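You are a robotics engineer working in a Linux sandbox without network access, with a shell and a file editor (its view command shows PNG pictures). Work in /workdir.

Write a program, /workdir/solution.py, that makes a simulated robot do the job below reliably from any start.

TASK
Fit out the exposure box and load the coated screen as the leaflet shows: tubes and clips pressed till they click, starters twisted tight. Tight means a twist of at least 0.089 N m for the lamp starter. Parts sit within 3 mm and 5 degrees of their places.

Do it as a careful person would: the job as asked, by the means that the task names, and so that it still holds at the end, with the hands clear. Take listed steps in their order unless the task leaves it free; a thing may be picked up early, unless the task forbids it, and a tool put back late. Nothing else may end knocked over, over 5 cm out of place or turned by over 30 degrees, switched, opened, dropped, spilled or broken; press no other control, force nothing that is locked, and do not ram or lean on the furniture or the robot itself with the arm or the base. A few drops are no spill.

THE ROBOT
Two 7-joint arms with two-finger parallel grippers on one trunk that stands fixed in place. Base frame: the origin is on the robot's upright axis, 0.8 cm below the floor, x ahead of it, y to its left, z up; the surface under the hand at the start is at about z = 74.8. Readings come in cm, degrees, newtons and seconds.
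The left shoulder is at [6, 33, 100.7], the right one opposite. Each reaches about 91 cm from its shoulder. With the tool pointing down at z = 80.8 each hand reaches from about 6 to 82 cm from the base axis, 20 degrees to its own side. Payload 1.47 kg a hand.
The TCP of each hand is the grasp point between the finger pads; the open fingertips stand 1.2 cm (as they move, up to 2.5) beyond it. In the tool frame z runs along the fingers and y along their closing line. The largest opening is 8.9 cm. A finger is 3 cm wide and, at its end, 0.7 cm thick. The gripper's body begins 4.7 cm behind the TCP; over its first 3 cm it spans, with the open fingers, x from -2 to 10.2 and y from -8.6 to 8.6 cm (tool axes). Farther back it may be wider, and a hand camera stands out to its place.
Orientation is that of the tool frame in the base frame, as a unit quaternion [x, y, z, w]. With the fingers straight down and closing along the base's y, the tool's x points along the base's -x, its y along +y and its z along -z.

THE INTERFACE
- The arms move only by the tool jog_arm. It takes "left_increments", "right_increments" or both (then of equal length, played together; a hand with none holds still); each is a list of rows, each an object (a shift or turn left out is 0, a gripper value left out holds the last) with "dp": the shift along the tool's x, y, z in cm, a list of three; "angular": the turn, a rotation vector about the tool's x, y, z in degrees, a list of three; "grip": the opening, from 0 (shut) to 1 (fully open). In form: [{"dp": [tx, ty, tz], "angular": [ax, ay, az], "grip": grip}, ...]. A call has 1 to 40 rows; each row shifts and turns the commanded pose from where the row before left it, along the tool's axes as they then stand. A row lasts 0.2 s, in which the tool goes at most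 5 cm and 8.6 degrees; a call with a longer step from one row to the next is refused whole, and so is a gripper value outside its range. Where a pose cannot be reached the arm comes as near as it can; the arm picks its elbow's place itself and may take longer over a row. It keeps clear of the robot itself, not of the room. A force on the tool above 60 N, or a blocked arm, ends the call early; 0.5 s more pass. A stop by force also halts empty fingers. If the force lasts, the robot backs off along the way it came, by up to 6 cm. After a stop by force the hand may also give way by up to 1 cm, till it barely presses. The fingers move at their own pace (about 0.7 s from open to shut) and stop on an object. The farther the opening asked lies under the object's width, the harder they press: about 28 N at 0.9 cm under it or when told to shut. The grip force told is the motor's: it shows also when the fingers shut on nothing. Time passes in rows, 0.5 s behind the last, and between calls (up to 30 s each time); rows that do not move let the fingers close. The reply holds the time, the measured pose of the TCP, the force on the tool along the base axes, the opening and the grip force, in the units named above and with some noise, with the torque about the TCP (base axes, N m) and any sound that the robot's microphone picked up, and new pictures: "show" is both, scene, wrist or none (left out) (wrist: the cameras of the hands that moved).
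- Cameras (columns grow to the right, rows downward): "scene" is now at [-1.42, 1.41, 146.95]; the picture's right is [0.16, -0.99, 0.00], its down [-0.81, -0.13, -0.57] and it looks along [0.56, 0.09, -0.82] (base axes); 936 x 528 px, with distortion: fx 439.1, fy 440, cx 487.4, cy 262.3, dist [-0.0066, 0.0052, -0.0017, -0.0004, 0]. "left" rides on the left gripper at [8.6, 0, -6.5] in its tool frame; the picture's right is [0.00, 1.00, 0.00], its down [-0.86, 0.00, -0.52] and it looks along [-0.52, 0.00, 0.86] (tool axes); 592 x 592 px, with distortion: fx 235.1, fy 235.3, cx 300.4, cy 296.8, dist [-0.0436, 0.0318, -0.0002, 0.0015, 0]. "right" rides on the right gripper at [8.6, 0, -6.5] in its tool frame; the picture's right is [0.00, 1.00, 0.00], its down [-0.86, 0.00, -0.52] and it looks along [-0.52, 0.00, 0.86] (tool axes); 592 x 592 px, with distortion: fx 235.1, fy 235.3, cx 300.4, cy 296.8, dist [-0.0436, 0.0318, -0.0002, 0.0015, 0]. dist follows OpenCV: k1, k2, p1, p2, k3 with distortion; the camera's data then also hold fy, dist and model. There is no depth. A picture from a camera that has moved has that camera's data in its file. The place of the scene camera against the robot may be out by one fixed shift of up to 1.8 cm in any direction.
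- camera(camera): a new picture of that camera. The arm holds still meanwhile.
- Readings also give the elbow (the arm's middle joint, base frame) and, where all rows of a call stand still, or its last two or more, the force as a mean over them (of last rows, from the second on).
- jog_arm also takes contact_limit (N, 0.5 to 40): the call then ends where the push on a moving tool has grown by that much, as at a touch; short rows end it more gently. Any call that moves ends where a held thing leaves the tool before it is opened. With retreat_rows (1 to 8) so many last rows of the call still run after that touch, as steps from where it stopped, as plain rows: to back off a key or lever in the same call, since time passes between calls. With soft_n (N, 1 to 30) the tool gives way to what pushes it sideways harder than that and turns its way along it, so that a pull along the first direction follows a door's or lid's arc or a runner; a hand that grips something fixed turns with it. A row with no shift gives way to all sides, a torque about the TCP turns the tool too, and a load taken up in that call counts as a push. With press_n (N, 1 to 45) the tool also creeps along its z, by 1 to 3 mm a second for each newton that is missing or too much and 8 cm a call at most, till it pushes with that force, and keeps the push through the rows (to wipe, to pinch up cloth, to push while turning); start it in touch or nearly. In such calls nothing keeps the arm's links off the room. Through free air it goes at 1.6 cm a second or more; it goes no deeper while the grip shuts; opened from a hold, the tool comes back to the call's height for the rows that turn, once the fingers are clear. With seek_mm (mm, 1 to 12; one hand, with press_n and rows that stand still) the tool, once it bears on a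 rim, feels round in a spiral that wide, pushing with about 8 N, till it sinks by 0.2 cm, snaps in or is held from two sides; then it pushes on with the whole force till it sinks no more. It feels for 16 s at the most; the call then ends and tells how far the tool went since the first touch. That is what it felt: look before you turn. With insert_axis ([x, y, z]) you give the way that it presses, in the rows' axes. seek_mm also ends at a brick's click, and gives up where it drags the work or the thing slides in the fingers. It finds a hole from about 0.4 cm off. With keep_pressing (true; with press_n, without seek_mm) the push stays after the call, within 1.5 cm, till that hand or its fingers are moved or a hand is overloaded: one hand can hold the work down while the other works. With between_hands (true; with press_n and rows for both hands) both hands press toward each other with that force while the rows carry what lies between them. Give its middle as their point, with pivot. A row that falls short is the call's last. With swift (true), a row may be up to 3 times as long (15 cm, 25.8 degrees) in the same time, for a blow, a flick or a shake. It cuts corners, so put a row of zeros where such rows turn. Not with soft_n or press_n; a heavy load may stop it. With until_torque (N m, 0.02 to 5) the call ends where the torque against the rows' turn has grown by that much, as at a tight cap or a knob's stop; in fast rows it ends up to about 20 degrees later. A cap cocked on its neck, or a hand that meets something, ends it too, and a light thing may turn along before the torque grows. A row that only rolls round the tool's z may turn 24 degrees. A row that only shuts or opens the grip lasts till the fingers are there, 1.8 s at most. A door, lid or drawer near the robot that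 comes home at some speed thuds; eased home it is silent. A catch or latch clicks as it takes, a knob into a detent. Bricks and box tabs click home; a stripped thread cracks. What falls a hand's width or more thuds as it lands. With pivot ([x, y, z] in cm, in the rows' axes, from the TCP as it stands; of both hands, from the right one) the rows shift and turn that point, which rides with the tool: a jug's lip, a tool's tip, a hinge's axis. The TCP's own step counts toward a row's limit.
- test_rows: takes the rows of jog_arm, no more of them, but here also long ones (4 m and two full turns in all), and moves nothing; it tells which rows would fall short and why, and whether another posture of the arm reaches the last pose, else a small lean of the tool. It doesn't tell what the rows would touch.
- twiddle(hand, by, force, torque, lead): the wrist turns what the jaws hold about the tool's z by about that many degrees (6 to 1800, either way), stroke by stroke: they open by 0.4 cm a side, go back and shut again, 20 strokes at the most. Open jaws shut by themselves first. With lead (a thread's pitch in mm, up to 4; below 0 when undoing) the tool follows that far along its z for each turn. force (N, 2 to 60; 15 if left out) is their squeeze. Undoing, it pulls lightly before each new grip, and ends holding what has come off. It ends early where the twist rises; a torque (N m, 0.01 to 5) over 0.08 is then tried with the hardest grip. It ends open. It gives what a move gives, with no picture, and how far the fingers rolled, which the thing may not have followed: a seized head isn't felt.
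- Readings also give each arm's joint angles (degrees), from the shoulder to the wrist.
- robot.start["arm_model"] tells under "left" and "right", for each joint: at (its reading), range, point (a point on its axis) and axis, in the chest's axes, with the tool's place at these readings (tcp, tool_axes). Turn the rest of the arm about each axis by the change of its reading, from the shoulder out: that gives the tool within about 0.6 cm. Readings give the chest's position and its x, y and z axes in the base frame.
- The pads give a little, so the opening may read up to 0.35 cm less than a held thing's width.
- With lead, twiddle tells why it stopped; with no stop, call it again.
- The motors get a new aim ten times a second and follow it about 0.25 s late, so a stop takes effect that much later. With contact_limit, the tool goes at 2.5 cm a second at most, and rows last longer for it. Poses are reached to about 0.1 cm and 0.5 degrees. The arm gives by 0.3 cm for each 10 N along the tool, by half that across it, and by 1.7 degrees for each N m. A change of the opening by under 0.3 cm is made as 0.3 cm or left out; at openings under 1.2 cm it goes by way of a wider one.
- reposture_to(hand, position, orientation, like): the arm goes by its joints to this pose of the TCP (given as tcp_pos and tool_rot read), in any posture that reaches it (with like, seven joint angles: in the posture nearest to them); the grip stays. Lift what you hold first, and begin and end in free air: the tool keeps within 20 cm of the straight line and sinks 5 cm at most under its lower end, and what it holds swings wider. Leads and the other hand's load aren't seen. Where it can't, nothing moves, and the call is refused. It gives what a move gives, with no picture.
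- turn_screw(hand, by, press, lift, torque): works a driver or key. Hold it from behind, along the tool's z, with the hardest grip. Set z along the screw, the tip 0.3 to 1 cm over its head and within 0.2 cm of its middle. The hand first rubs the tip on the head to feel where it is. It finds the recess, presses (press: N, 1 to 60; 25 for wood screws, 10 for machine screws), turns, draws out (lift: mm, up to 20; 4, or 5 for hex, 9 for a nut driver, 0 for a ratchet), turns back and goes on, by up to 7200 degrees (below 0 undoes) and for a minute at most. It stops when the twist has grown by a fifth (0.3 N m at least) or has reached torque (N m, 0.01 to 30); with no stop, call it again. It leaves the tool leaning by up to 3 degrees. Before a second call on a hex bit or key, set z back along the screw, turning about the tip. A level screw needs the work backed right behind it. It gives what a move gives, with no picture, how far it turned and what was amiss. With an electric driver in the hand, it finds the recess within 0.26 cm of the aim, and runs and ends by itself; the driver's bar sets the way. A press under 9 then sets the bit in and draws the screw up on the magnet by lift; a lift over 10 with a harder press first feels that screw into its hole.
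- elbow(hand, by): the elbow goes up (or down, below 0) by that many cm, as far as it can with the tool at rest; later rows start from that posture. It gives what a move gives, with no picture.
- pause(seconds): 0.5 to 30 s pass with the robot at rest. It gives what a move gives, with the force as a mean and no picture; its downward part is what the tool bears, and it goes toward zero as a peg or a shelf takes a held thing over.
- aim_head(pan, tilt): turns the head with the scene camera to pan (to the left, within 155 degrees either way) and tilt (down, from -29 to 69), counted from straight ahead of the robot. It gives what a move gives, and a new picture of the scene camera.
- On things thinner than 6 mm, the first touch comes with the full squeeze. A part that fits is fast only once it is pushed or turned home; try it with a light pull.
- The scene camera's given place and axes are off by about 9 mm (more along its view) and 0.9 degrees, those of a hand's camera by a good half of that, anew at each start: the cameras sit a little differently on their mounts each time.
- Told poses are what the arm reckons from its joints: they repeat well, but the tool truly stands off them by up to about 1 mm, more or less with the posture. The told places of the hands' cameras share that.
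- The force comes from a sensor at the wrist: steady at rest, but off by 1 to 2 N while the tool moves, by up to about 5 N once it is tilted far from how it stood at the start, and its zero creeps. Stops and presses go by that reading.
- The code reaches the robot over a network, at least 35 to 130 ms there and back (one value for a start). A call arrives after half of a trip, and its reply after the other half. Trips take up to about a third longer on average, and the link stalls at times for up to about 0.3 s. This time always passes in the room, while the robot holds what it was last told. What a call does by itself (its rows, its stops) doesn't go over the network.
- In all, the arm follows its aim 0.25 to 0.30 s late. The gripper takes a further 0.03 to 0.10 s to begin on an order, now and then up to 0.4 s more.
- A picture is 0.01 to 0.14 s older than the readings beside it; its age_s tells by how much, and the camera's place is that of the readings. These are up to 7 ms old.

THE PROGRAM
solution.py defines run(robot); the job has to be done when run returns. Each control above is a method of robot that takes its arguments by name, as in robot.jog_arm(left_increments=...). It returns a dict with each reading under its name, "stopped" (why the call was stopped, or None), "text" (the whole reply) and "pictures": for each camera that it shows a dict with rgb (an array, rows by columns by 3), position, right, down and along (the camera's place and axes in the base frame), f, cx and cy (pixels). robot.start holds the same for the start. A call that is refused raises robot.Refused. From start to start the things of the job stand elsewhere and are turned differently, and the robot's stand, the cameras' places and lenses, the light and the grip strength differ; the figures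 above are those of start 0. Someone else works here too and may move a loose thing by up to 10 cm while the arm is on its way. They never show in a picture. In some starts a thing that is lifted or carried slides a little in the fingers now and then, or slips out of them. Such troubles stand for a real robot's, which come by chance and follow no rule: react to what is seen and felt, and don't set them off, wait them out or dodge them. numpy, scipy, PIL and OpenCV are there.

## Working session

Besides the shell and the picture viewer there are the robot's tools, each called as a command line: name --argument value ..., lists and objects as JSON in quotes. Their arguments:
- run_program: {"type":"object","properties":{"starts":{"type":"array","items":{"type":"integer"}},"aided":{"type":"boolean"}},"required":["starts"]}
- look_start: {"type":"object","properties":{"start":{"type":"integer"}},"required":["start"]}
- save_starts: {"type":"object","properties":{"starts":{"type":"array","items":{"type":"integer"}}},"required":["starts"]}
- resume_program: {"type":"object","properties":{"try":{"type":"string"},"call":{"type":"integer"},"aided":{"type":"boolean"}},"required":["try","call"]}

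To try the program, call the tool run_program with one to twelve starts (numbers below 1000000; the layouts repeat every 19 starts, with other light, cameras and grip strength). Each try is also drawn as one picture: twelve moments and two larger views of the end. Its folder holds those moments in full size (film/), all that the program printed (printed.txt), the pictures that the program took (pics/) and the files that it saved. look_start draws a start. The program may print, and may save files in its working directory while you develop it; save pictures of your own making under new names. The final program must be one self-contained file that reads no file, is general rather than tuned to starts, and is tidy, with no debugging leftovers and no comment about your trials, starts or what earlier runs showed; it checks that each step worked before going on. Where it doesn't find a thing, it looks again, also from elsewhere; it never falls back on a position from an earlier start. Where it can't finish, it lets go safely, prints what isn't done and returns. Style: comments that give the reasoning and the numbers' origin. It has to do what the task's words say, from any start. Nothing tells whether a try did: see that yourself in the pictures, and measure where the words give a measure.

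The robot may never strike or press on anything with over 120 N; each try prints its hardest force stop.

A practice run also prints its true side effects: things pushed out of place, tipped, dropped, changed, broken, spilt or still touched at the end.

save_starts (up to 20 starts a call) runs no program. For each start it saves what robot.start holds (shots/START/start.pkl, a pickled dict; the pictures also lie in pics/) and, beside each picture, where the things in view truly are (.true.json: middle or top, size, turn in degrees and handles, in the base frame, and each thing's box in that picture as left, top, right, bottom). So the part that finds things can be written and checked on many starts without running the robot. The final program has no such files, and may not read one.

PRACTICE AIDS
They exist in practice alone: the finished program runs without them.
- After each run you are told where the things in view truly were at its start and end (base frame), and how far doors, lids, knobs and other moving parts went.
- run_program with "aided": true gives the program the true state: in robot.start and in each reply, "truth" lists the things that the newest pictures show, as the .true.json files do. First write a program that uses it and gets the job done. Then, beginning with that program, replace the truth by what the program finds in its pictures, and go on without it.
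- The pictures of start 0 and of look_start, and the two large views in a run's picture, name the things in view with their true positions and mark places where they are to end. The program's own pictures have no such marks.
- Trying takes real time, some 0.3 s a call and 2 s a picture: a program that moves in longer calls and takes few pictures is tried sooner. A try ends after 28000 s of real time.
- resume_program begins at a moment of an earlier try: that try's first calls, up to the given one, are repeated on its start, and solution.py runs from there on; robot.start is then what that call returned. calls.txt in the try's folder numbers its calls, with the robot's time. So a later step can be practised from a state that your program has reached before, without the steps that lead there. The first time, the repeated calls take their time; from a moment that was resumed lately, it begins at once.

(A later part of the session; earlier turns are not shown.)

```bash
cd /workdir && cat dev/p1_geom.py dev/p2_models.py
```

```text
import collections
import contextlib
import copy
import functools
import itertools
import re

import cv2
import numpy as np
from scipy.spatial.transform import Rotation

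UP = np.array([0.0, 0.0, 1.0])


# ---------------------------------------------------------------- geometry

def vec(*values):
    return np.array(values, float)


def norm(v):
    return float(np.linalg.norm(v))


def unit(v):
    v = np.asarray(v, float)
    return v / np.maximum(np.linalg.norm(v, axis=-1, keepdims=True), 1e-12)


def wrap(degrees, period=360.0):
    return (degrees + period / 2) % period - period / 2


def heading(v):
    return float(np.degrees(np.arctan2(v[1], v[0])))


def turn(rotvec):
    """Rotation matrix of a rotation vector in degrees."""
    return cv2.Rodrigues(np.radians(np.asarray(rotvec, float)))[0]


def turn_of(R):
    return Rotation.from_matrix(R).as_rotvec(degrees=True)


def angle_between(a, b):
    return float(np.degrees(np.arccos(np.clip(np.dot(unit(a), unit(b)), -1, 1))))


def swing(a, b):
    """The least turn that takes direction a to direction b."""
    return unit(np.cross(a, b)) * angle_between(a, b)


class Pose:
    """A rigid frame; pose @ pose chains frames, pose(points) maps points out of it."""

    def __init__(self, p=(0, 0, 0), R=None):
        self.p = np.array(p, float)
        self.R = np.eye(3) if R is None else np.array(R, float)

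    def __matmul__(self, other):
        return Pose(self(other.p), self.R @ other.R)

    def __call__(self, points):
        return np.asarray(points, float) @ self.R.T + self.p

    def inv(self):
        return Pose(-self.R.T @ self.p, self.R.T)

    def local(self, points):
        return (np.asarray(points, float) - self.p) @ self.R

    def moved(self, shift):
        return Pose(self.p + shift, self.R)

    def nudged(self, step):
        """Shifted by step[:3] and turned about its own origin by step[3:], in outer axes."""
        return Pose(self.p + step[:3], turn(step[3:]) @ self.R)

    def step_to(self, other):
        return np.r_[other.p - self.p, turn_of(other.R @ self.R.T)]

    @property
    def yaw(self):
        return heading(self.R[:, 0])

    @property
    def axis(self):
        return self.R[:, 2]


def flat(p=(0, 0, 0), yaw=0.0):
    return Pose(p, turn([0, 0, yaw]))


def lying(p=(0, 0, 0)):
    """The frame of a round thing on its side: its z along x, its x down."""
    return Pose(p, turn([0, 90, 0]))


def aimed(p, yaw, lean=(0, 0)):
    """Tool pose, fingers down, with its camera facing `yaw`, leant about its level x and y axes.

    A positive lean about y brings the camera's side of the hand up."""
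    return Pose(p, turn([0, 0, yaw]) @ turn([lean[0], lean[1], 0]) @ np.diag([-1.0, 1.0, -1.0]))


def yaw_and_lean(pose):
    """The inverse of aimed()."""
    lean = swing(-UP, pose.axis)
    yaw = heading(turn(-lean) @ -pose.R[:, 0])
    return yaw, (turn([0, 0, -yaw]) @ lean)[:2]


class Block:
    """A cuboid along the axes of its thing."""

    def __init__(self, paint, x, y, z):
        span = np.sort(np.array([x, y, z], float), axis=1)
        self.paint, self.middle, self.half = paint, span.mean(1), (span[:, 1] - span[:, 0]) / 2

    def hit(self, origin, rays):
        inverse = 1 / np.where(np.abs(rays) < 1e-9, 1e-9, rays)
        mid, reach = (self.middle - origin) * inverse, self.half * np.abs(inverse)
        near, far = (mid - reach).max(1), (mid + reach).min(1)
        return np.where((near < far) & (near > 0), near, np.inf)

    def distance(self, points):
        q = np.abs(points - self.middle) - self.half
        return np.linalg.norm(np.maximum(q, 0), axis=-1) + np.minimum(q.max(-1), 0)

    def cloud(self):
        """Points all through it, the closer together the smaller it is."""
        steps = [np.linspace(-h, h, 2 * int(np.sqrt(h) + 0.6) + 1) for h in self.half]
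        return np.array(list(itertools.product(*steps))) + self.middle

    def edges(self, eye, spacing):
        """Points and directions along the edges that have a face toward the eye."""
        points, tangents, side = [np.zeros((0, 3))], [np.zeros((0, 3))], eye - self.middle
        for a, b, c in ((0, 1, 2), (1, 2, 0), (2, 0, 1)):
            length = self.half[a] - 0.15  # corners are rounded, so stay off them
            if length < 0.1:
                continue
            n = min(int(2 * length / spacing) + 1, 40)
            for sb, sc in itertools.product((-1, 1), repeat=2):
                if sb * side[b] > self.half[b] or sc * side[c] > self.half[c]:
                    p = np.empty((n, 3))
                    p[:, a] = (2 * np.arange(n) + 1 - n) / n * length
                    p[:, b], p[:, c] = sb * self.half[b], sc * self.half[c]
                    points.append(p + self.middle)
                    tangents.append(np.tile(np.eye(3)[a], (n, 1)))
        return np.vstack(points), np.vstack(tangents)


class Drum:
    """A cylinder along the z of its thing; with a bore, a ring."""

    def __init__(self, paint, radius, z, at=(0, 0), bore=0.0):
        self.paint, self.radius, self.bore = paint, radius, bore
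        self.middle, self.half = vec(*at, (z[0] + z[1]) / 2), vec(radius, radius, abs(z[1] - z[0]) / 2)

    def hit(self, origin, rays):
        o = origin - self.middle
        a = np.maximum((rays[:, :2] ** 2).sum(1), 1e-12)
        mid = -(rays[:, :2] @ o[:2]) / a
        miss = o[:2] @ o[:2] - a * mid ** 2
        inverse = 1 / np.where(np.abs(rays[:, 2]) < 1e-9, 1e-9, rays[:, 2])
        chord = np.sqrt(np.maximum(self.radius ** 2 - miss, 0) / a)
        near = np.maximum(mid - chord, -o[2] * inverse - self.half[2] * np.abs(inverse))
        far = np.minimum(mid + chord, -o[2] * inverse + self.half[2] * np.abs(inverse))
        if self.bore:
            chord = np.sqrt(np.maximum(self.bore ** 2 - miss, 0) / a)
            near = np.where(np.abs(near - mid) < chord, mid + chord, near)
        return np.where((near < far) & (near > 0), near, np.inf)

    def distance(self, points):
        p = points - self.middle
        radial = np.hypot(p[..., 0], p[..., 1])
        side = np.maximum(radial - self.radius, self.bore - radial) if self.bore else radial - self.radius
        cap = np.abs(p[..., 2]) - self.half[2]
        return np.hypot(np.maximum(side, 0), np.maximum(cap, 0)) + np.minimum(np.maximum(side, cap), 0)

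    def cloud(self):
        ring = [vec(0, 0, 0)] + [flat(yaw=yaw)([self.radius, 0, 0]) for yaw in range(0, 360, 45)]
        heights = np.linspace(-self.half[2], self.half[2], 2 * int(np.sqrt(self.half[2]) + 0.7) + 1)
        return np.array([p + z * UP for p in ring for z in heights]) + self.middle

    def edges(self, eye, spacing):
        """Points and directions along the rims and the two lines where the side turns away."""
        n = int(np.clip(2 * np.pi * self.radius / spacing, 16, 48))
        angles = np.arange(n) * 2 * np.pi / n
        radial = np.c_[np.cos(angles), np.sin(angles), np.zeros(n)]
        points, tangents = [], []
        for radius, end in itertools.product({self.radius, self.bore} - {0.0}, (-1, 1)):
            points.append(radial * radius + end * self.half[2] * UP)
            tangents.append(np.cross(UP, radial))
        side = (eye - self.middle)[:2]
        if norm(side) > self.radius:
            n = min(int(2 * self.half[2] / spacing) + 1, 40)
            heights = (2 * np.arange(n) + 1 - n) / n * self.half[2]
            for sign in (-1, 1):
                a = np.arctan2(side[1], side[0]) + sign * np.arccos(self.radius / norm(side))
                points.append(self.radius * vec(np.cos(a), np.sin(a), 0) + heights[:, None] * UP)
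                tangents.append(np.tile(UP, (n, 1)))
        return np.vstack(points) + self.middle, np.vstack(tangents)


class Thing:
    """Solids that move together."""

    def __init__(self, solids, pose, kind=None):
        self.solids, self.pose, self.kind = solids, pose, kind
        self.ends_known = self.upside_down = False  # a starter's ends look alike; only its socket tells
        low = np.min([s.middle - s.half for s in solids], 0)
        high = np.max([s.middle + s.half for s in solids], 0)
        self.hull = Block(None, *zip(low, high))

    def cloud(self):
        return np.vstack([s.cloud() for s in self.solids])

    def at(self, pose):
        twin = copy.copy(self)
        twin.pose = pose
        return twin

    def distance(self, points, beyond=3.0):
        """Signed distance of points; farther than `beyond`, that to the bounding block."""
        local = self.pose.local(points)
        result = self.hull.distance(local)
        near = result < beyond
        if near.any():
            local = local[near]
            result[near] = np.min([s.distance(local) for s in self.solids], 0)
        return result


def cast(things, origin, rays):
    """For each ray: the distance to the first solid, its paint and the index of its thing."""
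    depth, paint, owner = np.full(len(rays), np.inf), np.zeros(len(rays), int), np.full(len(rays), -1)
    for k, thing in enumerate(things):
        o, d = thing.pose.local(origin), rays @ thing.pose.R
        inside = thing.hull.distance(o) <= 0
        some = np.arange(len(rays)) if inside else np.flatnonzero(thing.hull.hit(o, d) < depth)
        if len(some):
            for solid in thing.solids:
                if solid.paint != CLEAR:
                    t = solid.hit(o, d[some])
                    first = t < depth[some]
                    depth[some[first]], paint[some[first]], owner[some[first]] = t[first], solid.paint, k
    return depth, paint, owner


# ---------------------------------------------------------------- the parts
# All sizes are in cm, as measured on the parts with the hands' cameras and fingers.

# Paints, the more telling ones last. HIDES only covers things and CLEAR is seen through.
# SHINY may look lighter or darker than what is behind it.
CLEAR, HIDES, UNKNOWN, PLAIN, WOOD, WHITE, SHINY, STEEL, BLACK, LILAC, BLUE, GREEN, YELLOW = range(-2, 11)
BOARD = 0.6  # the parts are laid out on boards this thick, or beside them on the bench
SIDES = (-1, 1)
END_FOR_END = Pose(R=turn([180, 0, 0]))


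def both(half, middle=0.0):
    return middle - half, middle + half


def frame(paint, outer, inner, z):
    """Four bars round an opening; outer and inner are half sizes."""
    return [bar for k in SIDES for bar in (Block(paint, both(outer[0]), (k * inner[1], k * outer[1]), z),
                                           Block(paint, (k * inner[0], k * outer[0]), both(inner[1]), z))]


def tip_length(width):
    """How far the fingertips stand beyond the TCP: they swing on links of 5.5 cm."""
    return float(np.sqrt(5.5 ** 2 - (width / 2 - 0.9) ** 2) - 3.0)


def gripper(width):
    """The gripper's parts in the tool frame. The pads show sharply in the hand's own camera."""
    tip = tip_length(width)
    solids = [Block(HIDES, both(2.2), both(5.2), (-16, -5.0))]
    for side in SIDES:
        for paint, half, y, z in ((BLACK, 1.5, (0.04, 0.78), (-3.8, -0.12)), (HIDES, 1.3, (0.7, 1.3), (-3.9, -0.8)),
                                  (HIDES, 1.55, (0.2, 1.6), (-5.0, -3.7)), (HIDES, 1.6, (0.2, 2.1), (-7.5, -3.9)),
                                  (HIDES, 0.8, (1.0, 4.15), (-9.5, -4.4))):
            solids.append(Block(paint, both(half), side * (width / 2 + vec(*y)), tip + vec(*z)))
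    return solids


@functools.lru_cache(None)
def hand_cloud(width):
    """Points all over the hand: the gripper, its camera and stalk, its motor and the wrist."""
    return Thing(gripper(width) + [
        Block(HIDES, (6.0, 10.6), both(2.3), (-9.0, -4.7)), Block(HIDES, (2.0, 10.6), both(1.0), (-17.0, -9.0)),
        Block(HIDES, (-5.5, 3.8), both(5.2), (-18.0, -8.0)), Drum(HIDES, 5.5, (-32.0, -18.0))], Pose()).cloud


class Hold:
    """A way to hold a part: the tool's pose in the part's frame, and the width between the pads."""

    def __init__(self, tool, width, cost):
        self.tool, self.width, self.cost = tool, width, cost


def pinch(point, width, yaw=0.0, lean=0.0, cost=0.0, level=Pose()):
    """The hold whose fingers reach down to `point`, which is given in the frame `level`.

    Leaning fingers pinch nearer to their low corner, which covers more of the part."""
    R = aimed(point, yaw, (0, lean)).R
    off = -np.clip(lean / 25, -0.8, 0.8)
    tip = vec(*point) + UP * (1.5 - abs(off)) * np.sin(np.radians(abs(lean)))
    return Hold(level @ Pose(tip - R @ vec(off, 0, tip_length(width)), R), width, cost)


class Kind:
    """A sort of thing.

    rests: its poses on a level surface. period: the turn about its z after which it looks the
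    same (0 if it is round). cell: the grid it is searched on, about half its smallest plain
    feature. seats: where it belongs, in the frame of its base. lead: how far above its seat it
    first comes between its guides. sought: shapes for the search to look for instead of its outline."""

    def __init__(self, name, solids, period, cell, rests=(Pose(),), base=None, seats=(), lead=0.0, holds=(),
                 sought=()):
        self.name, self.solids, self.period, self.cell, self.rests = name, solids, period, cell, rests
        self.base, self.seats, self.lead, self.holds = base, seats, lead, holds
        self.sought = [[solid] for solid in sought] or [solids]

    def at(self, pose):
        return Thing(self.solids, pose, self)

    def twins(self, pose, either_end=False):
        """The poses in which it looks just as in this one."""
        if not self.period and abs(pose.axis[2]) < 0.99:  # a round thing's x is counted from straight down
            pose = pose @ flat(yaw=heading(-UP @ pose.R))
        ends = [pose, pose @ END_FOR_END] if either_end else [pose]
        return [end @ flat(yaw=yaw) for end in ends for yaw in range(0, 360, self.period or 15)]


# The box's frame: on the bench under its middle, x toward the end with the sockets.
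LANES = (-6.2, 0.0, 6.2)
STUDS = [(j * 11.0, k * 13.1) for j in SIDES for k in SIDES]
BOX = Kind("exposure box", [
    Block(PLAIN, both(15.8), both(11.0), (0, 1.6)),
    *frame(BLUE, (17.5, 14.0), (17.0, 12.2), (0, 6.7)), *frame(BLUE, (17.0, 12.2), (15.8, 11.0), (1.6, 6.15)),
    *(Drum(WHITE, 0.33, (6.7, 7.8), stud) for stud in STUDS),
    *(Drum(BLACK, 1.44, (1.6, 2.6), (12.2, y)) for y in LANES),
    *(Block(HIDES, both(0.4, x), both(1.1, y), (1.6, top))
      for y in LANES for x, top in ((8.2, 4.2), (-14.2, 4.2), (5.0, 3.1), (-11.0, 3.1)))], 360, 1.0)

# An A3 sheet that leans back and faces the reader within 45 degrees; a thing to keep clear of.
LEAFLET = Kind("leaflet", [Block(WHITE, (0, 30.5), both(21.0), (-0.3, 0))], 90, 1.0,
               rests=[Pose([0, 0, 0.3], turn([0, -60, 0]))])

TUBE = Kind("lamp tube", [Drum(LILAC, 0.78, both(9.6)), Drum(PLAIN, 0.7, both(10.6))], 0, 0.5,
            rests=[lying([0, 0, 1.3])], base=BOX, seats=[lying([-3.0, y, 3.1]) for y in LANES], lead=1.9,
            holds=[pinch((0, 0, low), 1.6, 0, lean, cost, lying().inv())
                   for low, cost in ((-0.9, 0), (-0.5, 1)) for lean in (0, 15, 30)])

# A starter's z points from its foot to its top. It goes into its socket held from above.
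STARTER = Kind("lamp starter", [Drum(SHINY, 1.05, both(1.8))], 0, 0.35, sought=[Drum(WHITE, 1.05, both(1.8))],
               rests=[flat([0, 0, 1.8]), lying([0, 0, 1.05])],
               base=BOX, seats=[flat([12.2, y, 3.9]) for y in LANES], lead=0.5,
               holds=[pinch((0, 0, 0.2), 2.1, 0, lean) for lean in (0, 12, 24, 33)])
# One that lies is taken across its foot half, which leaves the top half free for the other hand.
CROSSWISE = pinch((-1.5, 0, -0.8), 2.1, level=lying().inv())
# Where that hold has no room, it is first fetched out: by its sides or its ends, with the hand off to one side.
FETCHING = [pinch(flat(yaw=yaw)([k * off, 0, -0.85]), width, yaw, k * lean, off + yaw / 180, lying().inv())
            for width, yaw in ((2.1, 0), (3.6, 90)) for k in SIDES
            for off, lean in ((0.2, 0), (1.1, 0), (0.4, 15), (1.7, 15), (0.4, 30), (1.2, 30))]

PANE = Kind("acrylic pane", [
    Block(CLEAR, both(16.8), both(12.0), (0, 0.5)), Block(BLACK, both(9.77), both(1.9), (0.5, 0.52)),
    *(Block(BLACK, both(2.45), both(0.6, k * 10.6), (0.5, 3.1)) for k in SIDES),
    *(Block(BLACK, j * vec(*x), k * vec(*y), (0.5, 0.85)) for j in SIDES for k in SIDES
      for x, y in (((15.15, 15.65), (6.0, 8.15)), ((13.5, 15.15), (7.65, 8.15))))], 180, 0.6,
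    base=BOX, seats=[flat([0, 0, 6.2])], lead=0.8,
    holds=[pinch((0, 10.6, 0.8), 1.2, yaw, lean) for yaw in (0, 180) for lean in (0, 15, 30)])

SCREEN = Kind("coated screen", [Block(GREEN, both(12.5), both(5.0), (0, 0.1)),
                                *frame(WOOD, (15.0, 7.5), (12.5, 5.0), (0, 2.2))], 180, 0.8,
              base=PANE, seats=[flat([0, 0, 0.5])], lead=0.6,
              holds=[pinch((x, y, 0.5), 2.5, along + back, lean, cost)
                     for x, y, along, cost in ((0, 6.25, 0, 0), (7, 6.25, 0, 1.5), (-7, 6.25, 0, 1.5),
                                               (13.75, 0, 90, 0.5), (13.75, 2.2, 90, 1), (13.75, -2.2, 90, 1))
                     for back in (0, 180) for lean in (0, 15, 30, 42)])

PAD = Kind("pressure pad", [
    Block(BLACK, both(12.25), both(4.75), (0, 2.65)), Block(WOOD, both(12.25), both(4.75), (2.65, 3.0)),
    Block(WOOD, both(2.5), both(0.8), (3.0, 5.6)),
    *(Drum(BLACK, 2.72, (3.0, 3.3), (k * 8.0, 0), bore=2.33) for k in SIDES)], 180, 0.4,
    base=SCREEN, seats=[flat([0, 0, 0.17])], lead=2.1,
    holds=[pinch((0, 0, 3.5), width, yaw, lean, cost)
           for width, yaw, cost in ((1.6, 0, 0), (5.0, 90, 1)) for lean in (0, 15, 28, 40, 52)])

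CLIP = Kind("pane clip", [Drum(YELLOW, 1.6, (0, 0.3)), Drum(YELLOW, 0.88, (0.3, 1.9))], 0, 0.4,
            base=BOX, seats=[flat([*stud, 6.72]) for stud in STUDS], lead=1.1,
            holds=[pinch((0, 0, 0.5), 1.8, 0, lean) for lean in (0, 12, 24, 36, -12, -24)])

WEIGHT = Kind("steel weight", [Drum(STEEL, 2.2, (0, 3.7)), Drum(SHINY, 2.17, (3.7, 3.8)), Drum(STEEL, 0.6, (3.8, 5.0)),
                               Drum(STEEL, 1.2, (5.0, 6.15)), Drum(SHINY, 1.15, (6.15, 6.25))], 0, 0.45,
              # It is about as grey as the bench; what stands out is light tops over a dark side.
              sought=[Drum(STEEL, 2.5, (0, 1.0)), Drum(WHITE, 2.2, (3.7, 3.8)), Drum(WHITE, 1.15, (6.15, 6.25))],
              base=PAD, seats=[flat([k * 8.0, 0, 3.0]) for k in SIDES], lead=0.35,
              holds=[pinch((0, 0, 4.25), 2.4, 0, lean) for lean in (0, 12, 24, 36, -12)])

ORDER = (TUBE, STARTER, PANE, CLIP, SCREEN, PAD, WEIGHT)  # the steps of the leaflet

# The two cradles and the piece of board under a tube that waits, in a level frame at the tube's middle.
RACK = [Block(CLEAR, both(9.0), both(3.0), (-1.9, -1.3)),
        *(Block(CLEAR, both(0.7, k * 7.3), both(1.4), (-1.3, 0.0)) for k in SIDES)]
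# The robot's own trunk and shoulders, which a carried part must not sweep into.
TRUNK = [Drum(CLEAR, 16.0, (0, 150)), Block(CLEAR, (-5, 14), both(42), (84, 112))]
```

```bash
cd /workdir && cat dev/p3_vision.py dev/p4_arm.py
```

```text
# ---------------------------------------------------------------- seeing

MOUNT_SIGMA = vec(0.4, 0.4, 0.4, 0.6, 0.6, 0.6)  # how far a hand's camera may sit off, in cm and degrees


class View:
    """One picture, with the camera's place and maps of how much each pixel looks like each paint."""

    def __init__(self, picture, mount=None, hand=None):
        self.rgb = picture["rgb"].astype(np.float32)
        axes = np.array([picture["right"], picture["down"], picture["along"]], float).T
        self.told = Pose(picture["position"], Rotation.from_matrix(axes).as_matrix())
        self.focal = vec(picture["f"], picture.get("fy", picture["f"]))
        self.centre = vec(picture["cx"], picture["cy"])
        self.dist = np.array(picture.get("dist", np.zeros(5)), float)
        self.size = vec(self.rgb.shape[1], self.rgb.shape[0])
        self.mount = mount or Mount()
        self.hand = hand or []  # the gripper's own parts, which hide what is behind them
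        self.soft = cv2.GaussianBlur(self.rgb, (0, 0), 0.7)
        # Logarithms of colour ratios do not change with the light's strength. The bench is
        # grey, so its median takes out the colour cast. The 4 keeps noise in the dark small.
        r, g, b = np.moveaxis(np.log(self.soft + 4), 2, 0)
        light, red, blue = np.log(self.soft.mean(2) + 4), r - g, b - g
        grey = (light > 4.1) & (light < 5.4) & (np.abs(red) < 0.16) & (np.abs(blue + 0.1) < 0.18)
        for _ in range(2):
            if grey.sum() > 500:
                light, red, blue = (m - np.median(m[grey]) for m in (light, red, blue))
                grey &= (np.abs(red) < 0.06) & (np.abs(blue) < 0.08)
        self.light, self.red, self.blue, self.maps = light, red, blue, {}

    def likeness(self, paint):
        """A map that rises by about 1 from the usual surroundings into this paint."""
        if paint not in self.maps:
            self.maps[paint] = self.make_likeness(paint)
        return self.maps[paint]

    def make_likeness(self, paint):
        light, red, blue = self.light, self.red, self.blue
        if paint == YELLOW:
            return np.clip((-blue - 0.3) / 0.6, 0, 1.5)
        if paint == GREEN:
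            return np.clip(-red / 0.7, -0.3, 1)
        if paint == BLUE:
            return np.clip((blue - red) / 0.5, 0, 1)
        if paint == LILAC:
            return np.clip((blue + 0.5 * red) / 0.3, -0.5, 1.2)
        if paint == BLACK:
            return -light / 0.8
        if paint == STEEL:
            return (np.minimum(blue - red, 0.1) - 0.6 * light) / 0.5
        if paint == WHITE:
            return (1.5 * np.minimum(blue - red, 0.0) + light) / 0.5
        return np.clip((red - blue) / 0.4, 0, 2)

    @property
    def pose(self):
        return self.told @ self.mount.error

    def project(self, points, pose=None):
        q = (pose or self.pose).local(points)
        depth = np.maximum(q[..., 2], 0.1)
        x, y = np.clip(q[..., 0] / depth, -2, 2), np.clip(q[..., 1] / depth, -2, 2)
        k1, k2, p1, p2, k3 = self.dist
        r2 = x * x + y * y
        k = 1 + r2 * (k1 + r2 * (k2 + r2 * k3))
        return np.stack([x * k + 2 * p1 * x * y + p2 * (r2 + 2 * x * x),
                         y * k + 2 * p2 * x * y + p1 * (r2 + 2 * y * y)], -1) * self.focal + self.centre

    def rays(self, pixels):
        spot = ((np.asarray(pixels, float) - self.centre) / self.focal).reshape(-1, 1, 2)
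        spot = cv2.undistortPointsIter(spot, np.eye(3), self.dist, None, None, (3, 20, 1e-7)).reshape(-1, 2)
        return unit(np.c_[spot, np.ones(len(spot))]) @ self.pose.R.T

    def depths(self, things):
        """How far every eighth pixel sees before one of the things, or the hand, is in the way."""
        grid = np.mgrid[4:self.size[0]:8, 4:self.size[1]:8].T
        depth = cast([*self.hand, *things], self.pose.p, self.rays(grid))[0].reshape(grid.shape[:2])
        return cv2.erode(np.minimum(depth, 1e3).astype(np.float32), np.ones((2, 2)))

    def shows(self, pixels, border=4):
        return ((pixels > border) & (pixels < self.size - 1 - border)).all(-1)

    def sees(self, point, things):
        """Whether a point is well inside the picture, with none of the things in front of it."""
        way = point - self.pose.p
        hidden = cast([*self.hand, *things], self.pose.p, unit(way)[None])[0][0] < norm(way)
        return self.shows(self.project(point), 15) and not hidden


class Mount:
    """How a camera truly sits against its told place, in the camera's own axes."""

    def __init__(self):
        self.error = Pose()


def sample(image, pixels):
    """Values of an image at an (n, m, 2) array of pixel places."""
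    return cv2.remap(image, pixels.astype(np.float32), None, cv2.INTER_LINEAR, borderMode=cv2.BORDER_REPLICATE)


def borders(thing, eye, grain, scene):
    """Points on the thing's edges where the paint changes, for an eye that resolves `grain` radians.

    Returns the points, their tangents, the way out of the more telling paint, and that paint."""
    spacing = 4 * grain * norm(thing.pose.p - eye)
    local, tangent = (np.vstack(a) for a in zip(*(
        s.edges(thing.pose.local(eye), spacing) for s in thing.solids if s.paint > PLAIN)))
    points, tangent = thing.pose(local), tangent @ thing.pose.R.T
    rays = unit(points - eye)
    across = unit(np.cross(rays, tangent))
    far, paint, _ = cast(scene, eye, np.vstack([rays, rays - 1.3 * grain * across, rays + 1.3 * grain * across]))
    _, one, other = paint.reshape(3, -1)
    keep = (far[:len(rays)] > np.linalg.norm(points - eye, axis=1) - 0.06) & (one != other)
    keep &= (np.minimum(one, other) >= UNKNOWN) & (np.maximum(one, other) > PLAIN)
    return [a[keep] for a in (points, tangent, across * np.sign(one - other)[:, None], np.maximum(one, other))]


def outline(thing, view, others):
    """The borders in a view: points in the thing's frame, their outward normals in the picture, paints."""
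    points, tangent, out, paint = borders(thing, view.pose.p, 1 / view.focal[0], {thing, *others, *view.hand})
    here = view.project(points)
    along = unit(view.project(points + 0.02 * tangent) - here)
    normal = np.c_[-along[:, 1], along[:, 0]]
    normal *= np.sign((normal * (view.project(points + 0.02 * out) - here)).sum(1))[:, None]
    shown = view.shows(here)
    return thing.pose.local(points[shown]), normal[shown], paint[shown]


def find_edges(view, pixels, normal, paint, reach):
    """Along each normal: how far off the edge lies (pixels), and how clear it is (0 to 1).

    The paint's likeness picks the edge. The step in plain colour then fixes it to a fraction
    of a pixel, since ratios lean toward the darker side."""
    steps = np.arange(-reach - 3, reach + 3.01, 0.5)
    line = pixels[:, None] + steps[:, None] * normal[:, None]
    along = np.c_[-normal[:, 1], normal[:, 0]][:, None]
    fall = np.zeros((len(pixels), len(steps) - 12))
    for p in np.unique(paint):
        for look in (WHITE, STEEL) if p == SHINY else (p,):
            profile = sum(sample(view.likeness(look), (line + k * along)[paint == p]) for k in (-1, 0, 1)) / 3
            fall[paint == p] = np.maximum(fall[paint == p], profile[:, 3:-9] - profile[:, 9:-3])
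    best = np.argmax(np.minimum(fall, 0.8 + 0.1 * fall) * np.exp(-0.5 * (steps[6:-6] / reach) ** 2), 1)
    rows = np.arange(len(best))
    clear = np.clip((fall[rows, best] - 0.08) / 0.25, 0, 1)
    colour = sum(sample(view.soft, line + k * along) for k in (-0.8, 0, 0.8))
    near = colour[rows[:, None], best[:, None] + np.arange(13)]
    step = unit(near[:, 10] - near[:, 2])
    slope = ((near[:, 2:] - near[:, :-2]) * step[:, None]).sum(2)
    top = 2 + np.argmax(slope[:, 2:-2], 1)
    a, b, c = (slope[rows, top + k] for k in (-2, 0, 2))
    fine = np.clip((a - c) / np.minimum(2 * (a - 2 * b + c), -1e-6), -0.5, 0.5)
    return steps[best + 1 + top] + fine, clear


def fit(thing, views, others, sigma, reaches=(6, 3, 2, 2), axes=np.eye(3), riders=(), mount=None):
    """Move the thing, and its riders with it, till the outline lies on the pictures' edges.

    sigma tells how far it may be off: shifts (cm) and turns (degrees) along `axes`. With
    `mount`, that camera's error is solved for as well, from the thing and the finger pads.
    Returns the thing's new pose and the share of its outline that was found there."""
    basis = np.kron(np.eye(2), axes) * np.asarray(sigma, float)
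    others = [t for t in others if t is not thing and t not in riders]
    first_error = mount.error if mount else None
    x = np.zeros(12 if mount else 6)
    pose, share = thing.pose, 0.0

    def poses(x):
        return thing.pose.nudged(basis @ x[:6]), first_error.nudged(MOUNT_SIGMA * x[6:]) if mount else None

    def misses(x):
        moved, error = poses(x)
        return np.concatenate([((v.project(points if fixed else moved(points), v.told @ error if v.mount is mount else None)
                                 - edge) * normal).sum(1) for v, fixed, points, normal, edge, _ in found])

    for reach in reaches:
        group = [t.at(pose @ thing.pose.inv() @ t.pose) for t in (thing, *riders)]
        found, worth = [], []
        for view in views:
            for seen in group + (view.hand if view.mount is mount else []):
                fixed = seen not in group
                local, normal, paint = outline(seen, view, [] if fixed else others + group)
                if len(local):
                    points = seen.pose(local)
                    pixels = view.project(points)
                    off, clear = find_edges(view, pixels, normal, paint, reach)
                    found.append((view, fixed, points if fixed else pose.local(points), normal,
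                                  pixels + off[:, None] * normal, clear))
                    # Points of one outline share their errors, so each counts less the more there are.
                    worth.append(clear * (4 / len(views) if fixed else 2) / np.sqrt(len(clear)))
        if sum(len(f[2]) for f in found) < 8:
            return pose, 0.0
        clear = np.concatenate([f[5] for f in found])
        miss = misses(x)
        slopes = np.array([misses(x + 1e-3 * e) - miss for e in np.eye(len(x))]).T / 1e-3
        step = np.zeros(len(x))
        for scale in (0.7, 0.5, 0.35, 0.25, 0.25):  # false edges lose their weight bit by bit
            weight = np.concatenate(worth) / (1 + ((miss + slopes @ step) / (scale * reach)) ** 2) ** 2
            step = -np.linalg.solve(slopes.T @ (slopes * weight[:, None]) + np.eye(len(x)),
                                    slopes.T @ (weight * miss) + x)
        x += step
        share = float(np.mean(clear * (np.abs(miss + slopes @ step) < 1.0)))
        pose, error = poses(x)
        if mount:
            mount.error = error
    return pose, share


def level_maps(views, depths, paints, grid, z):
    """For each paint, a map of the level plane at height z: its mean likeness over the views.

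    Also tells how many views see each place."""
    points = np.dstack([grid, np.full(grid.shape[:2], z)])
    total, count = {paint: 0.0 for paint in paints}, 0.0
    for view, depth in zip(views, depths):
        pixels = view.project(points)
        limit = cv2.remap(depth, (pixels / 8 - 0.5).astype(np.float32), None, cv2.INTER_NEAREST)
        seen = view.shows(pixels) & (np.linalg.norm(points - view.pose.p, axis=2) < limit)
        count = count + seen
        for paint in paints:
            total[paint] = total[paint] + seen * sample(view.likeness(paint), pixels)
    return {paint: (total[paint] / np.where(count, count, np.nan)).astype(np.float32) for paint in paints}, count


def suggest(kind, rest, views, known, ground, area, number):
    """The poses in an area at which such a thing stands out most, resting so on a ground at that height.

    Pairs of probes straddle its outline as seen from above, each at the height of its own edge.
    They are slid over the level maps at every yaw."""
    cell, depths = kind.cell, [view.depths(known) for view in views]
    grid = np.stack(np.meshgrid(*(np.arange(*span, cell) for span in area), indexing="ij"), -1)
    nx, ny = grid.shape[:2]
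    shapes = [Thing(solids, rest) for solids in kind.sought]
    points, _, out, paint = map(np.concatenate, zip(*(borders(s, 400 * UP, cell / 1600, [s]) for s in shapes)))
    some = np.concatenate([np.random.default_rng(0).choice(np.flatnonzero(paint == p), min(n, 40), replace=False)
                           for p, n in zip(*np.unique(paint, return_counts=True))])
    points, out, paint = points[some], out[some], paint[some]
    level = np.round(points[:, 2] / cell).astype(int)
    radius = np.hypot(points[:, 0], points[:, 1]).max()
    rim = int(radius / cell) + 4
    maps = {}
    for k in set(level):
        means, count = level_maps(views, depths, set(paint[level == k]), grid, ground + k * cell)
        maps.update({(p, k): np.pad(mean, rim, constant_values=np.nan) for p, mean in means.items()})
    period = kind.period or (0 if rest.axis[2] > 0.9 else 180)
    best, best_yaw = np.zeros((2, nx, ny), np.float32)
    for yaw in np.arange(-period / 2, period / 2 + 0.1, np.degrees(cell / radius)):
        score = np.zeros((nx, ny), np.float32)
        inner, outer = (np.round(flat(yaw=yaw)(points + gap * cell * out)[:, :2] / cell).astype(int) + rim
                        for gap in (-0.7, 1.2))
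        for p, k, (a, b), (c, d) in zip(paint, level, inner, outer):
            rise = maps[p, k][a:a + nx, b:b + ny] - maps[p, k][c:c + nx, d:d + ny]
            score += np.fmax(rise / (np.abs(rise) + 0.25), -0.2)  # no pair may outvote the rest
        best_yaw[score > best] = yaw
        best = np.maximum(best, score)
    best *= count / (count + 2)  # what few views see is more often chance
    found = []
    while len(found) < number and best.max() > 0:
        a, b = np.unravel_index(np.argmax(best), best.shape)
        found.append(flat([*grid[a, b], ground], best_yaw[a, b]) @ rest)
        best[max(a - 3, 0):a + 4, max(b - 3, 0):b + 4] = 0
    return found


# ---------------------------------------------------------------- the arms

FULL_OPENING = 8.9
STILL = {"dp": [0, 0, 0]}
STIFFNESS = vec(90, 90, 40)  # N per cm: the arm's 67 across and 33 along, and some more to keep it calm
ROW_SHIFT, ROW_TURN = 4.0, 8.0  # a little under a row's limits of 5 cm and 8.6 degrees


class Trouble(Exception):
    """A step did not work out."""


class Arm:
    """One arm: its kinematics, its latest readings and its moves."""

    def __init__(self, robot, side):
        self.robot, self.side = robot, side
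        model, start = robot.start["arm_model"][side], robot.start
        chest = Pose(start["chest position"], np.array(start["chest axes"], float).T)
        self.points, self.axes = chest(model["point"]), unit(model["axis"]) @ chest.R.T
        self.zero, self.limits = vec(*model["at"]), np.array(model["range"], float)
        self.tool = chest @ Pose(model["tcp"], np.array(model["tool_axes"], float).T)
        self.shoulder = self.points[0]
        self.sign = 1 if side == "left" else -1  # the arms mirror each other
        self.mount = Mount()
        self.part = self.hold = self.grasp = None  # what it holds, how, and that part's pose in the tool frame
        self.unloaded = np.zeros((2, 3))
        self.clicked = False
        self.read(start)

    def read(self, reply):
        side = self.side
        self.pose = Pose(reply[side + "_tcp_pos"], Rotation.from_quat(reply[side + "_tool_rot"]).as_matrix())
        self.wrench = np.array([reply[side + "_force"], reply[side + "_moment"]], float)
        self.push, self.moment = self.wrench - self.unloaded @ self.pose.R.T
        self.width, self.joints = reply[side + "_grip_width"], vec(*reply[side + "_joint angles"])
        self.clicked |= bool(re.search("heard.*(snap|click)", reply["text"]))
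        if self.part:
            self.part.pose = self.pose @ self.grasp
        return reply

    # -- kinematics, for many postures at once

    def chain(self, joints):
        """The joints' points and axes and the tool's place and axes."""
        n = len(joints)
        R, shift = np.tile(np.eye(3), (n, 1, 1)), np.zeros((n, 3))
        points, axes = np.empty((n, 7, 3)), np.empty((n, 7, 3))
        for j, angle in enumerate(np.radians(joints - self.zero).T):
            points[:, j], axes[:, j] = R @ self.points[j] + shift, R @ self.axes[j]
            K = np.cross(np.eye(3), self.axes[j])
            R = R @ (np.eye(3) + np.sin(angle)[:, None, None] * K + (1 - np.cos(angle))[:, None, None] * (K @ K))
            shift = points[:, j] - R @ self.points[j]
        return points, axes, R @ self.tool.p + shift, R @ self.tool.R

    def bearings(self, poses):
        """The camera's yaw counted from the arm's outward direction, 0 to 360 degrees.

        The last joint is at its stop near 0 and 360, so no move may cross there."""
        out, R = np.array([p.p - self.shoulder for p in poses]), np.array([p.R for p in poses])
        yaw = np.arctan2(-R[:, 1, 0] - R[:, 0, 1], R[:, 1, 1] - R[:, 0, 0])
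        return np.degrees(yaw - np.arctan2(out[:, 1], out[:, 0])) % 360

    def polar(self, radius, azimuth, z, bearing=180.0, *lean):
        """A tool pose told from the shoulder."""
        p = flat(self.shoulder, azimuth)([radius, 0, 0])
        return aimed([p[0], p[1], z], azimuth + bearing, lean or (0, 0))

    def solve(self, poses):
        """Elbow-up joint angles for each pose, and how many degrees each has to spare."""
        goal, wanted = np.array([p.p for p in poses]), np.array([p.R for p in poses])
        joints = np.tile(vec(0, 15, 0, 95, 0, 75, 0), (len(poses), 1))
        out, bearing = goal - 20 * wanted[:, :, 2] - self.shoulder, self.bearings(poses)
        joints[:, 0] = -self.sign * np.degrees(np.arctan2(out[:, 1], out[:, 0]))
        joints[:, 6] = self.sign * (bearing - 180)
        free = [0, 1, 3, 4, 5, 6]  # the third joint stays at 0, which keeps the elbow up
        for _ in range(14):
            points, axes, p, R = self.chain(joints)
            spin = 0.5 * np.cross(R, wanted, axis=1).sum(2)
            miss = np.c_[goal - p, 30 * spin]  # a radian counts as 30 cm
            J = np.concatenate([np.cross(axes, p[:, None] - points), 30 * axes], 2)[:, free]
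            step = np.degrees(np.linalg.solve(J @ J.transpose(0, 2, 1) + 0.5 * np.eye(6), J @ miss[..., None])[..., 0])
            joints[:, free] += step / np.maximum(np.abs(step).max(1, keepdims=True) / 25, 1)
        spare = np.minimum(joints - self.limits[:, 0], self.limits[:, 1] - joints).min(1) - 12
        # The elbow is straight at 23 degrees and the wrist at 0; both are kept well bent.
        spare = np.min([spare, joints[:, 3] - 42, joints[:, 5] - 18, 158 - np.abs(bearing - 180)], 0)
        return joints, np.where(np.linalg.norm(miss, axis=1) < 0.2, spare, -90.0)

    # -- moves

    def rows(self, poses, shift=ROW_SHIFT, turning=ROW_TURN):
        """Rows that lead from where the tool is through the poses."""
        rows, last = [], self.pose
        for pose in poses:
            way, spin = pose.p - last.p, turn_of(last.R.T @ pose.R)
            n = int(max(norm(way) / shift, norm(spin) / turning)) + 1
            for k in range(n):
                axes = last.R @ turn(spin * k / n)
                rows.append({"dp": (way @ axes / n).tolist(), "angular": (spin / n).tolist()})
            last = pose
        return rows

    def jog(self, rows, **options):
        for k in range(0, len(rows), 40):
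            reply = self.read(self.robot.jog_arm(**{self.side + "_increments": rows[k:k + 40]}, **options))
            if self.part and self.width < self.hold.width - 0.7:
                raise Trouble(f"the {self.let_go().kind.name} slipped out of the fingers")
            if reply["stopped"]:
                break
        return reply

    def go(self, *poses, shift=ROW_SHIFT, turning=ROW_TURN, opening=None, **options):
        rows = self.rows(poses, shift, turning)
        if opening is not None:
            rows[len(rows) // 2]["grip"] = min(opening / FULL_OPENING, 1.0)
        return self.jog(rows, **options)

    def grip(self, opening):
        return self.jog([{"grip": float(np.clip(opening / FULL_OPENING, 0, 1))}])

    def let_go(self):
        """Forget the held part, and return it."""
        part, self.part = self.part, None
        return part

    def reposture(self, pose):
        """Go there by the joints, ending with the elbow up."""
        self.read(self.robot.reposture_to(hand=self.side, position=pose.p.tolist(),
                                          orientation=Rotation.from_matrix(pose.R).as_quat().tolist(),
                                          like=self.solve([pose])[0][0].tolist()))

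    def route(self, start, goal, tuck):
        """Poses that swing round the shoulder from start to goal.

        The turning is done no farther out than `tuck`, and never across the wrist's stop."""
        marks = [vec(norm((p.p - self.shoulder)[:2]), heading(p.p - self.shoulder), p.p[2], bearing, *yaw_and_lean(p)[1])
                 for p, bearing in zip((start, goal), self.bearings([start, goal]))]
        marks[1:1] = [np.r_[min(mark[0], tuck), mark[1:]] for mark in marks]
        poses = [self.polar(*marks[0])]
        for one, other in zip(marks, marks[1:]):
            change = other - one
            way = norm([change[0], max(one[0], other[0]) * np.radians(change[1]), change[2]])
            n = int(np.ceil(1.1 * max(way / ROW_SHIFT, norm([change[1] + change[3], *change[4:]]) / ROW_TURN)))
            poses += [self.polar(*(one + change * (k + 1) / n)) for k in range(n)]
        return poses

    def nudge(self, shift, spin=(0, 0, 0)):
        """One small step in base axes, and two still rows for a steady force reading."""
        R = self.pose.R
        return self.jog([{"dp": (vec(*shift) @ R).tolist(), "angular": (vec(*spin) @ R).tolist()}, STILL, STILL])

    def settle(self, pose):
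        """Take out what the joints' play has left of a move to this pose."""
        for _ in range(3):
            miss = self.pose.step_to(pose)
            if norm(miss[:3]) < 0.04 and norm(miss[3:]) < 0.25:
                break
            self.go(pose, shift=0.5, turning=2.0)

    def tare(self):
        """Count forces from now. The sensor's errors turn with the tool, so they are kept in its axes."""
        self.jog([STILL] * 3)
        self.unloaded = self.wrench @ self.pose.R
        self.push, self.moment = np.zeros((2, 3))

    def press(self, goal, force):
        """Sink toward a pose, and up to 1 cm past it, till the push is `force` or something clicks.

        In free air each step is steered back onto the line. In touch the hand gives way sideways
        instead, since the arm springs outward under load and would drag the part along.
        Returns how far above the goal it ended."""
        for _ in range(40):
            miss = self.pose.step_to(goal)
            if self.push[2] > force or self.clicked or miss[2] > 1.0:
                break
            if norm(self.push) < 1.2:
                self.nudge([*miss[:2], -0.2], miss[3:])
            else:
                self.nudge([*(self.push / STIFFNESS)[:2], -0.13])
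        return self.pose.p[2] - goal.p[2]

    def relax(self):
        """Take the push off, or the hand would jump when the fingers open."""
        for _ in range(5):
            if self.push[2] < 4 and norm(self.push[:2]) < 2:
                break
            self.nudge((self.push - 2.5 * UP) / STIFFNESS)

    def look(self):
        """A picture at rest; the still row makes it come with the pose that belongs to it."""
        picture = self.jog([STILL], show="wrist")["pictures"][self.side]
        return View(picture, self.mount, [Thing(gripper(self.width), self.pose)])
```

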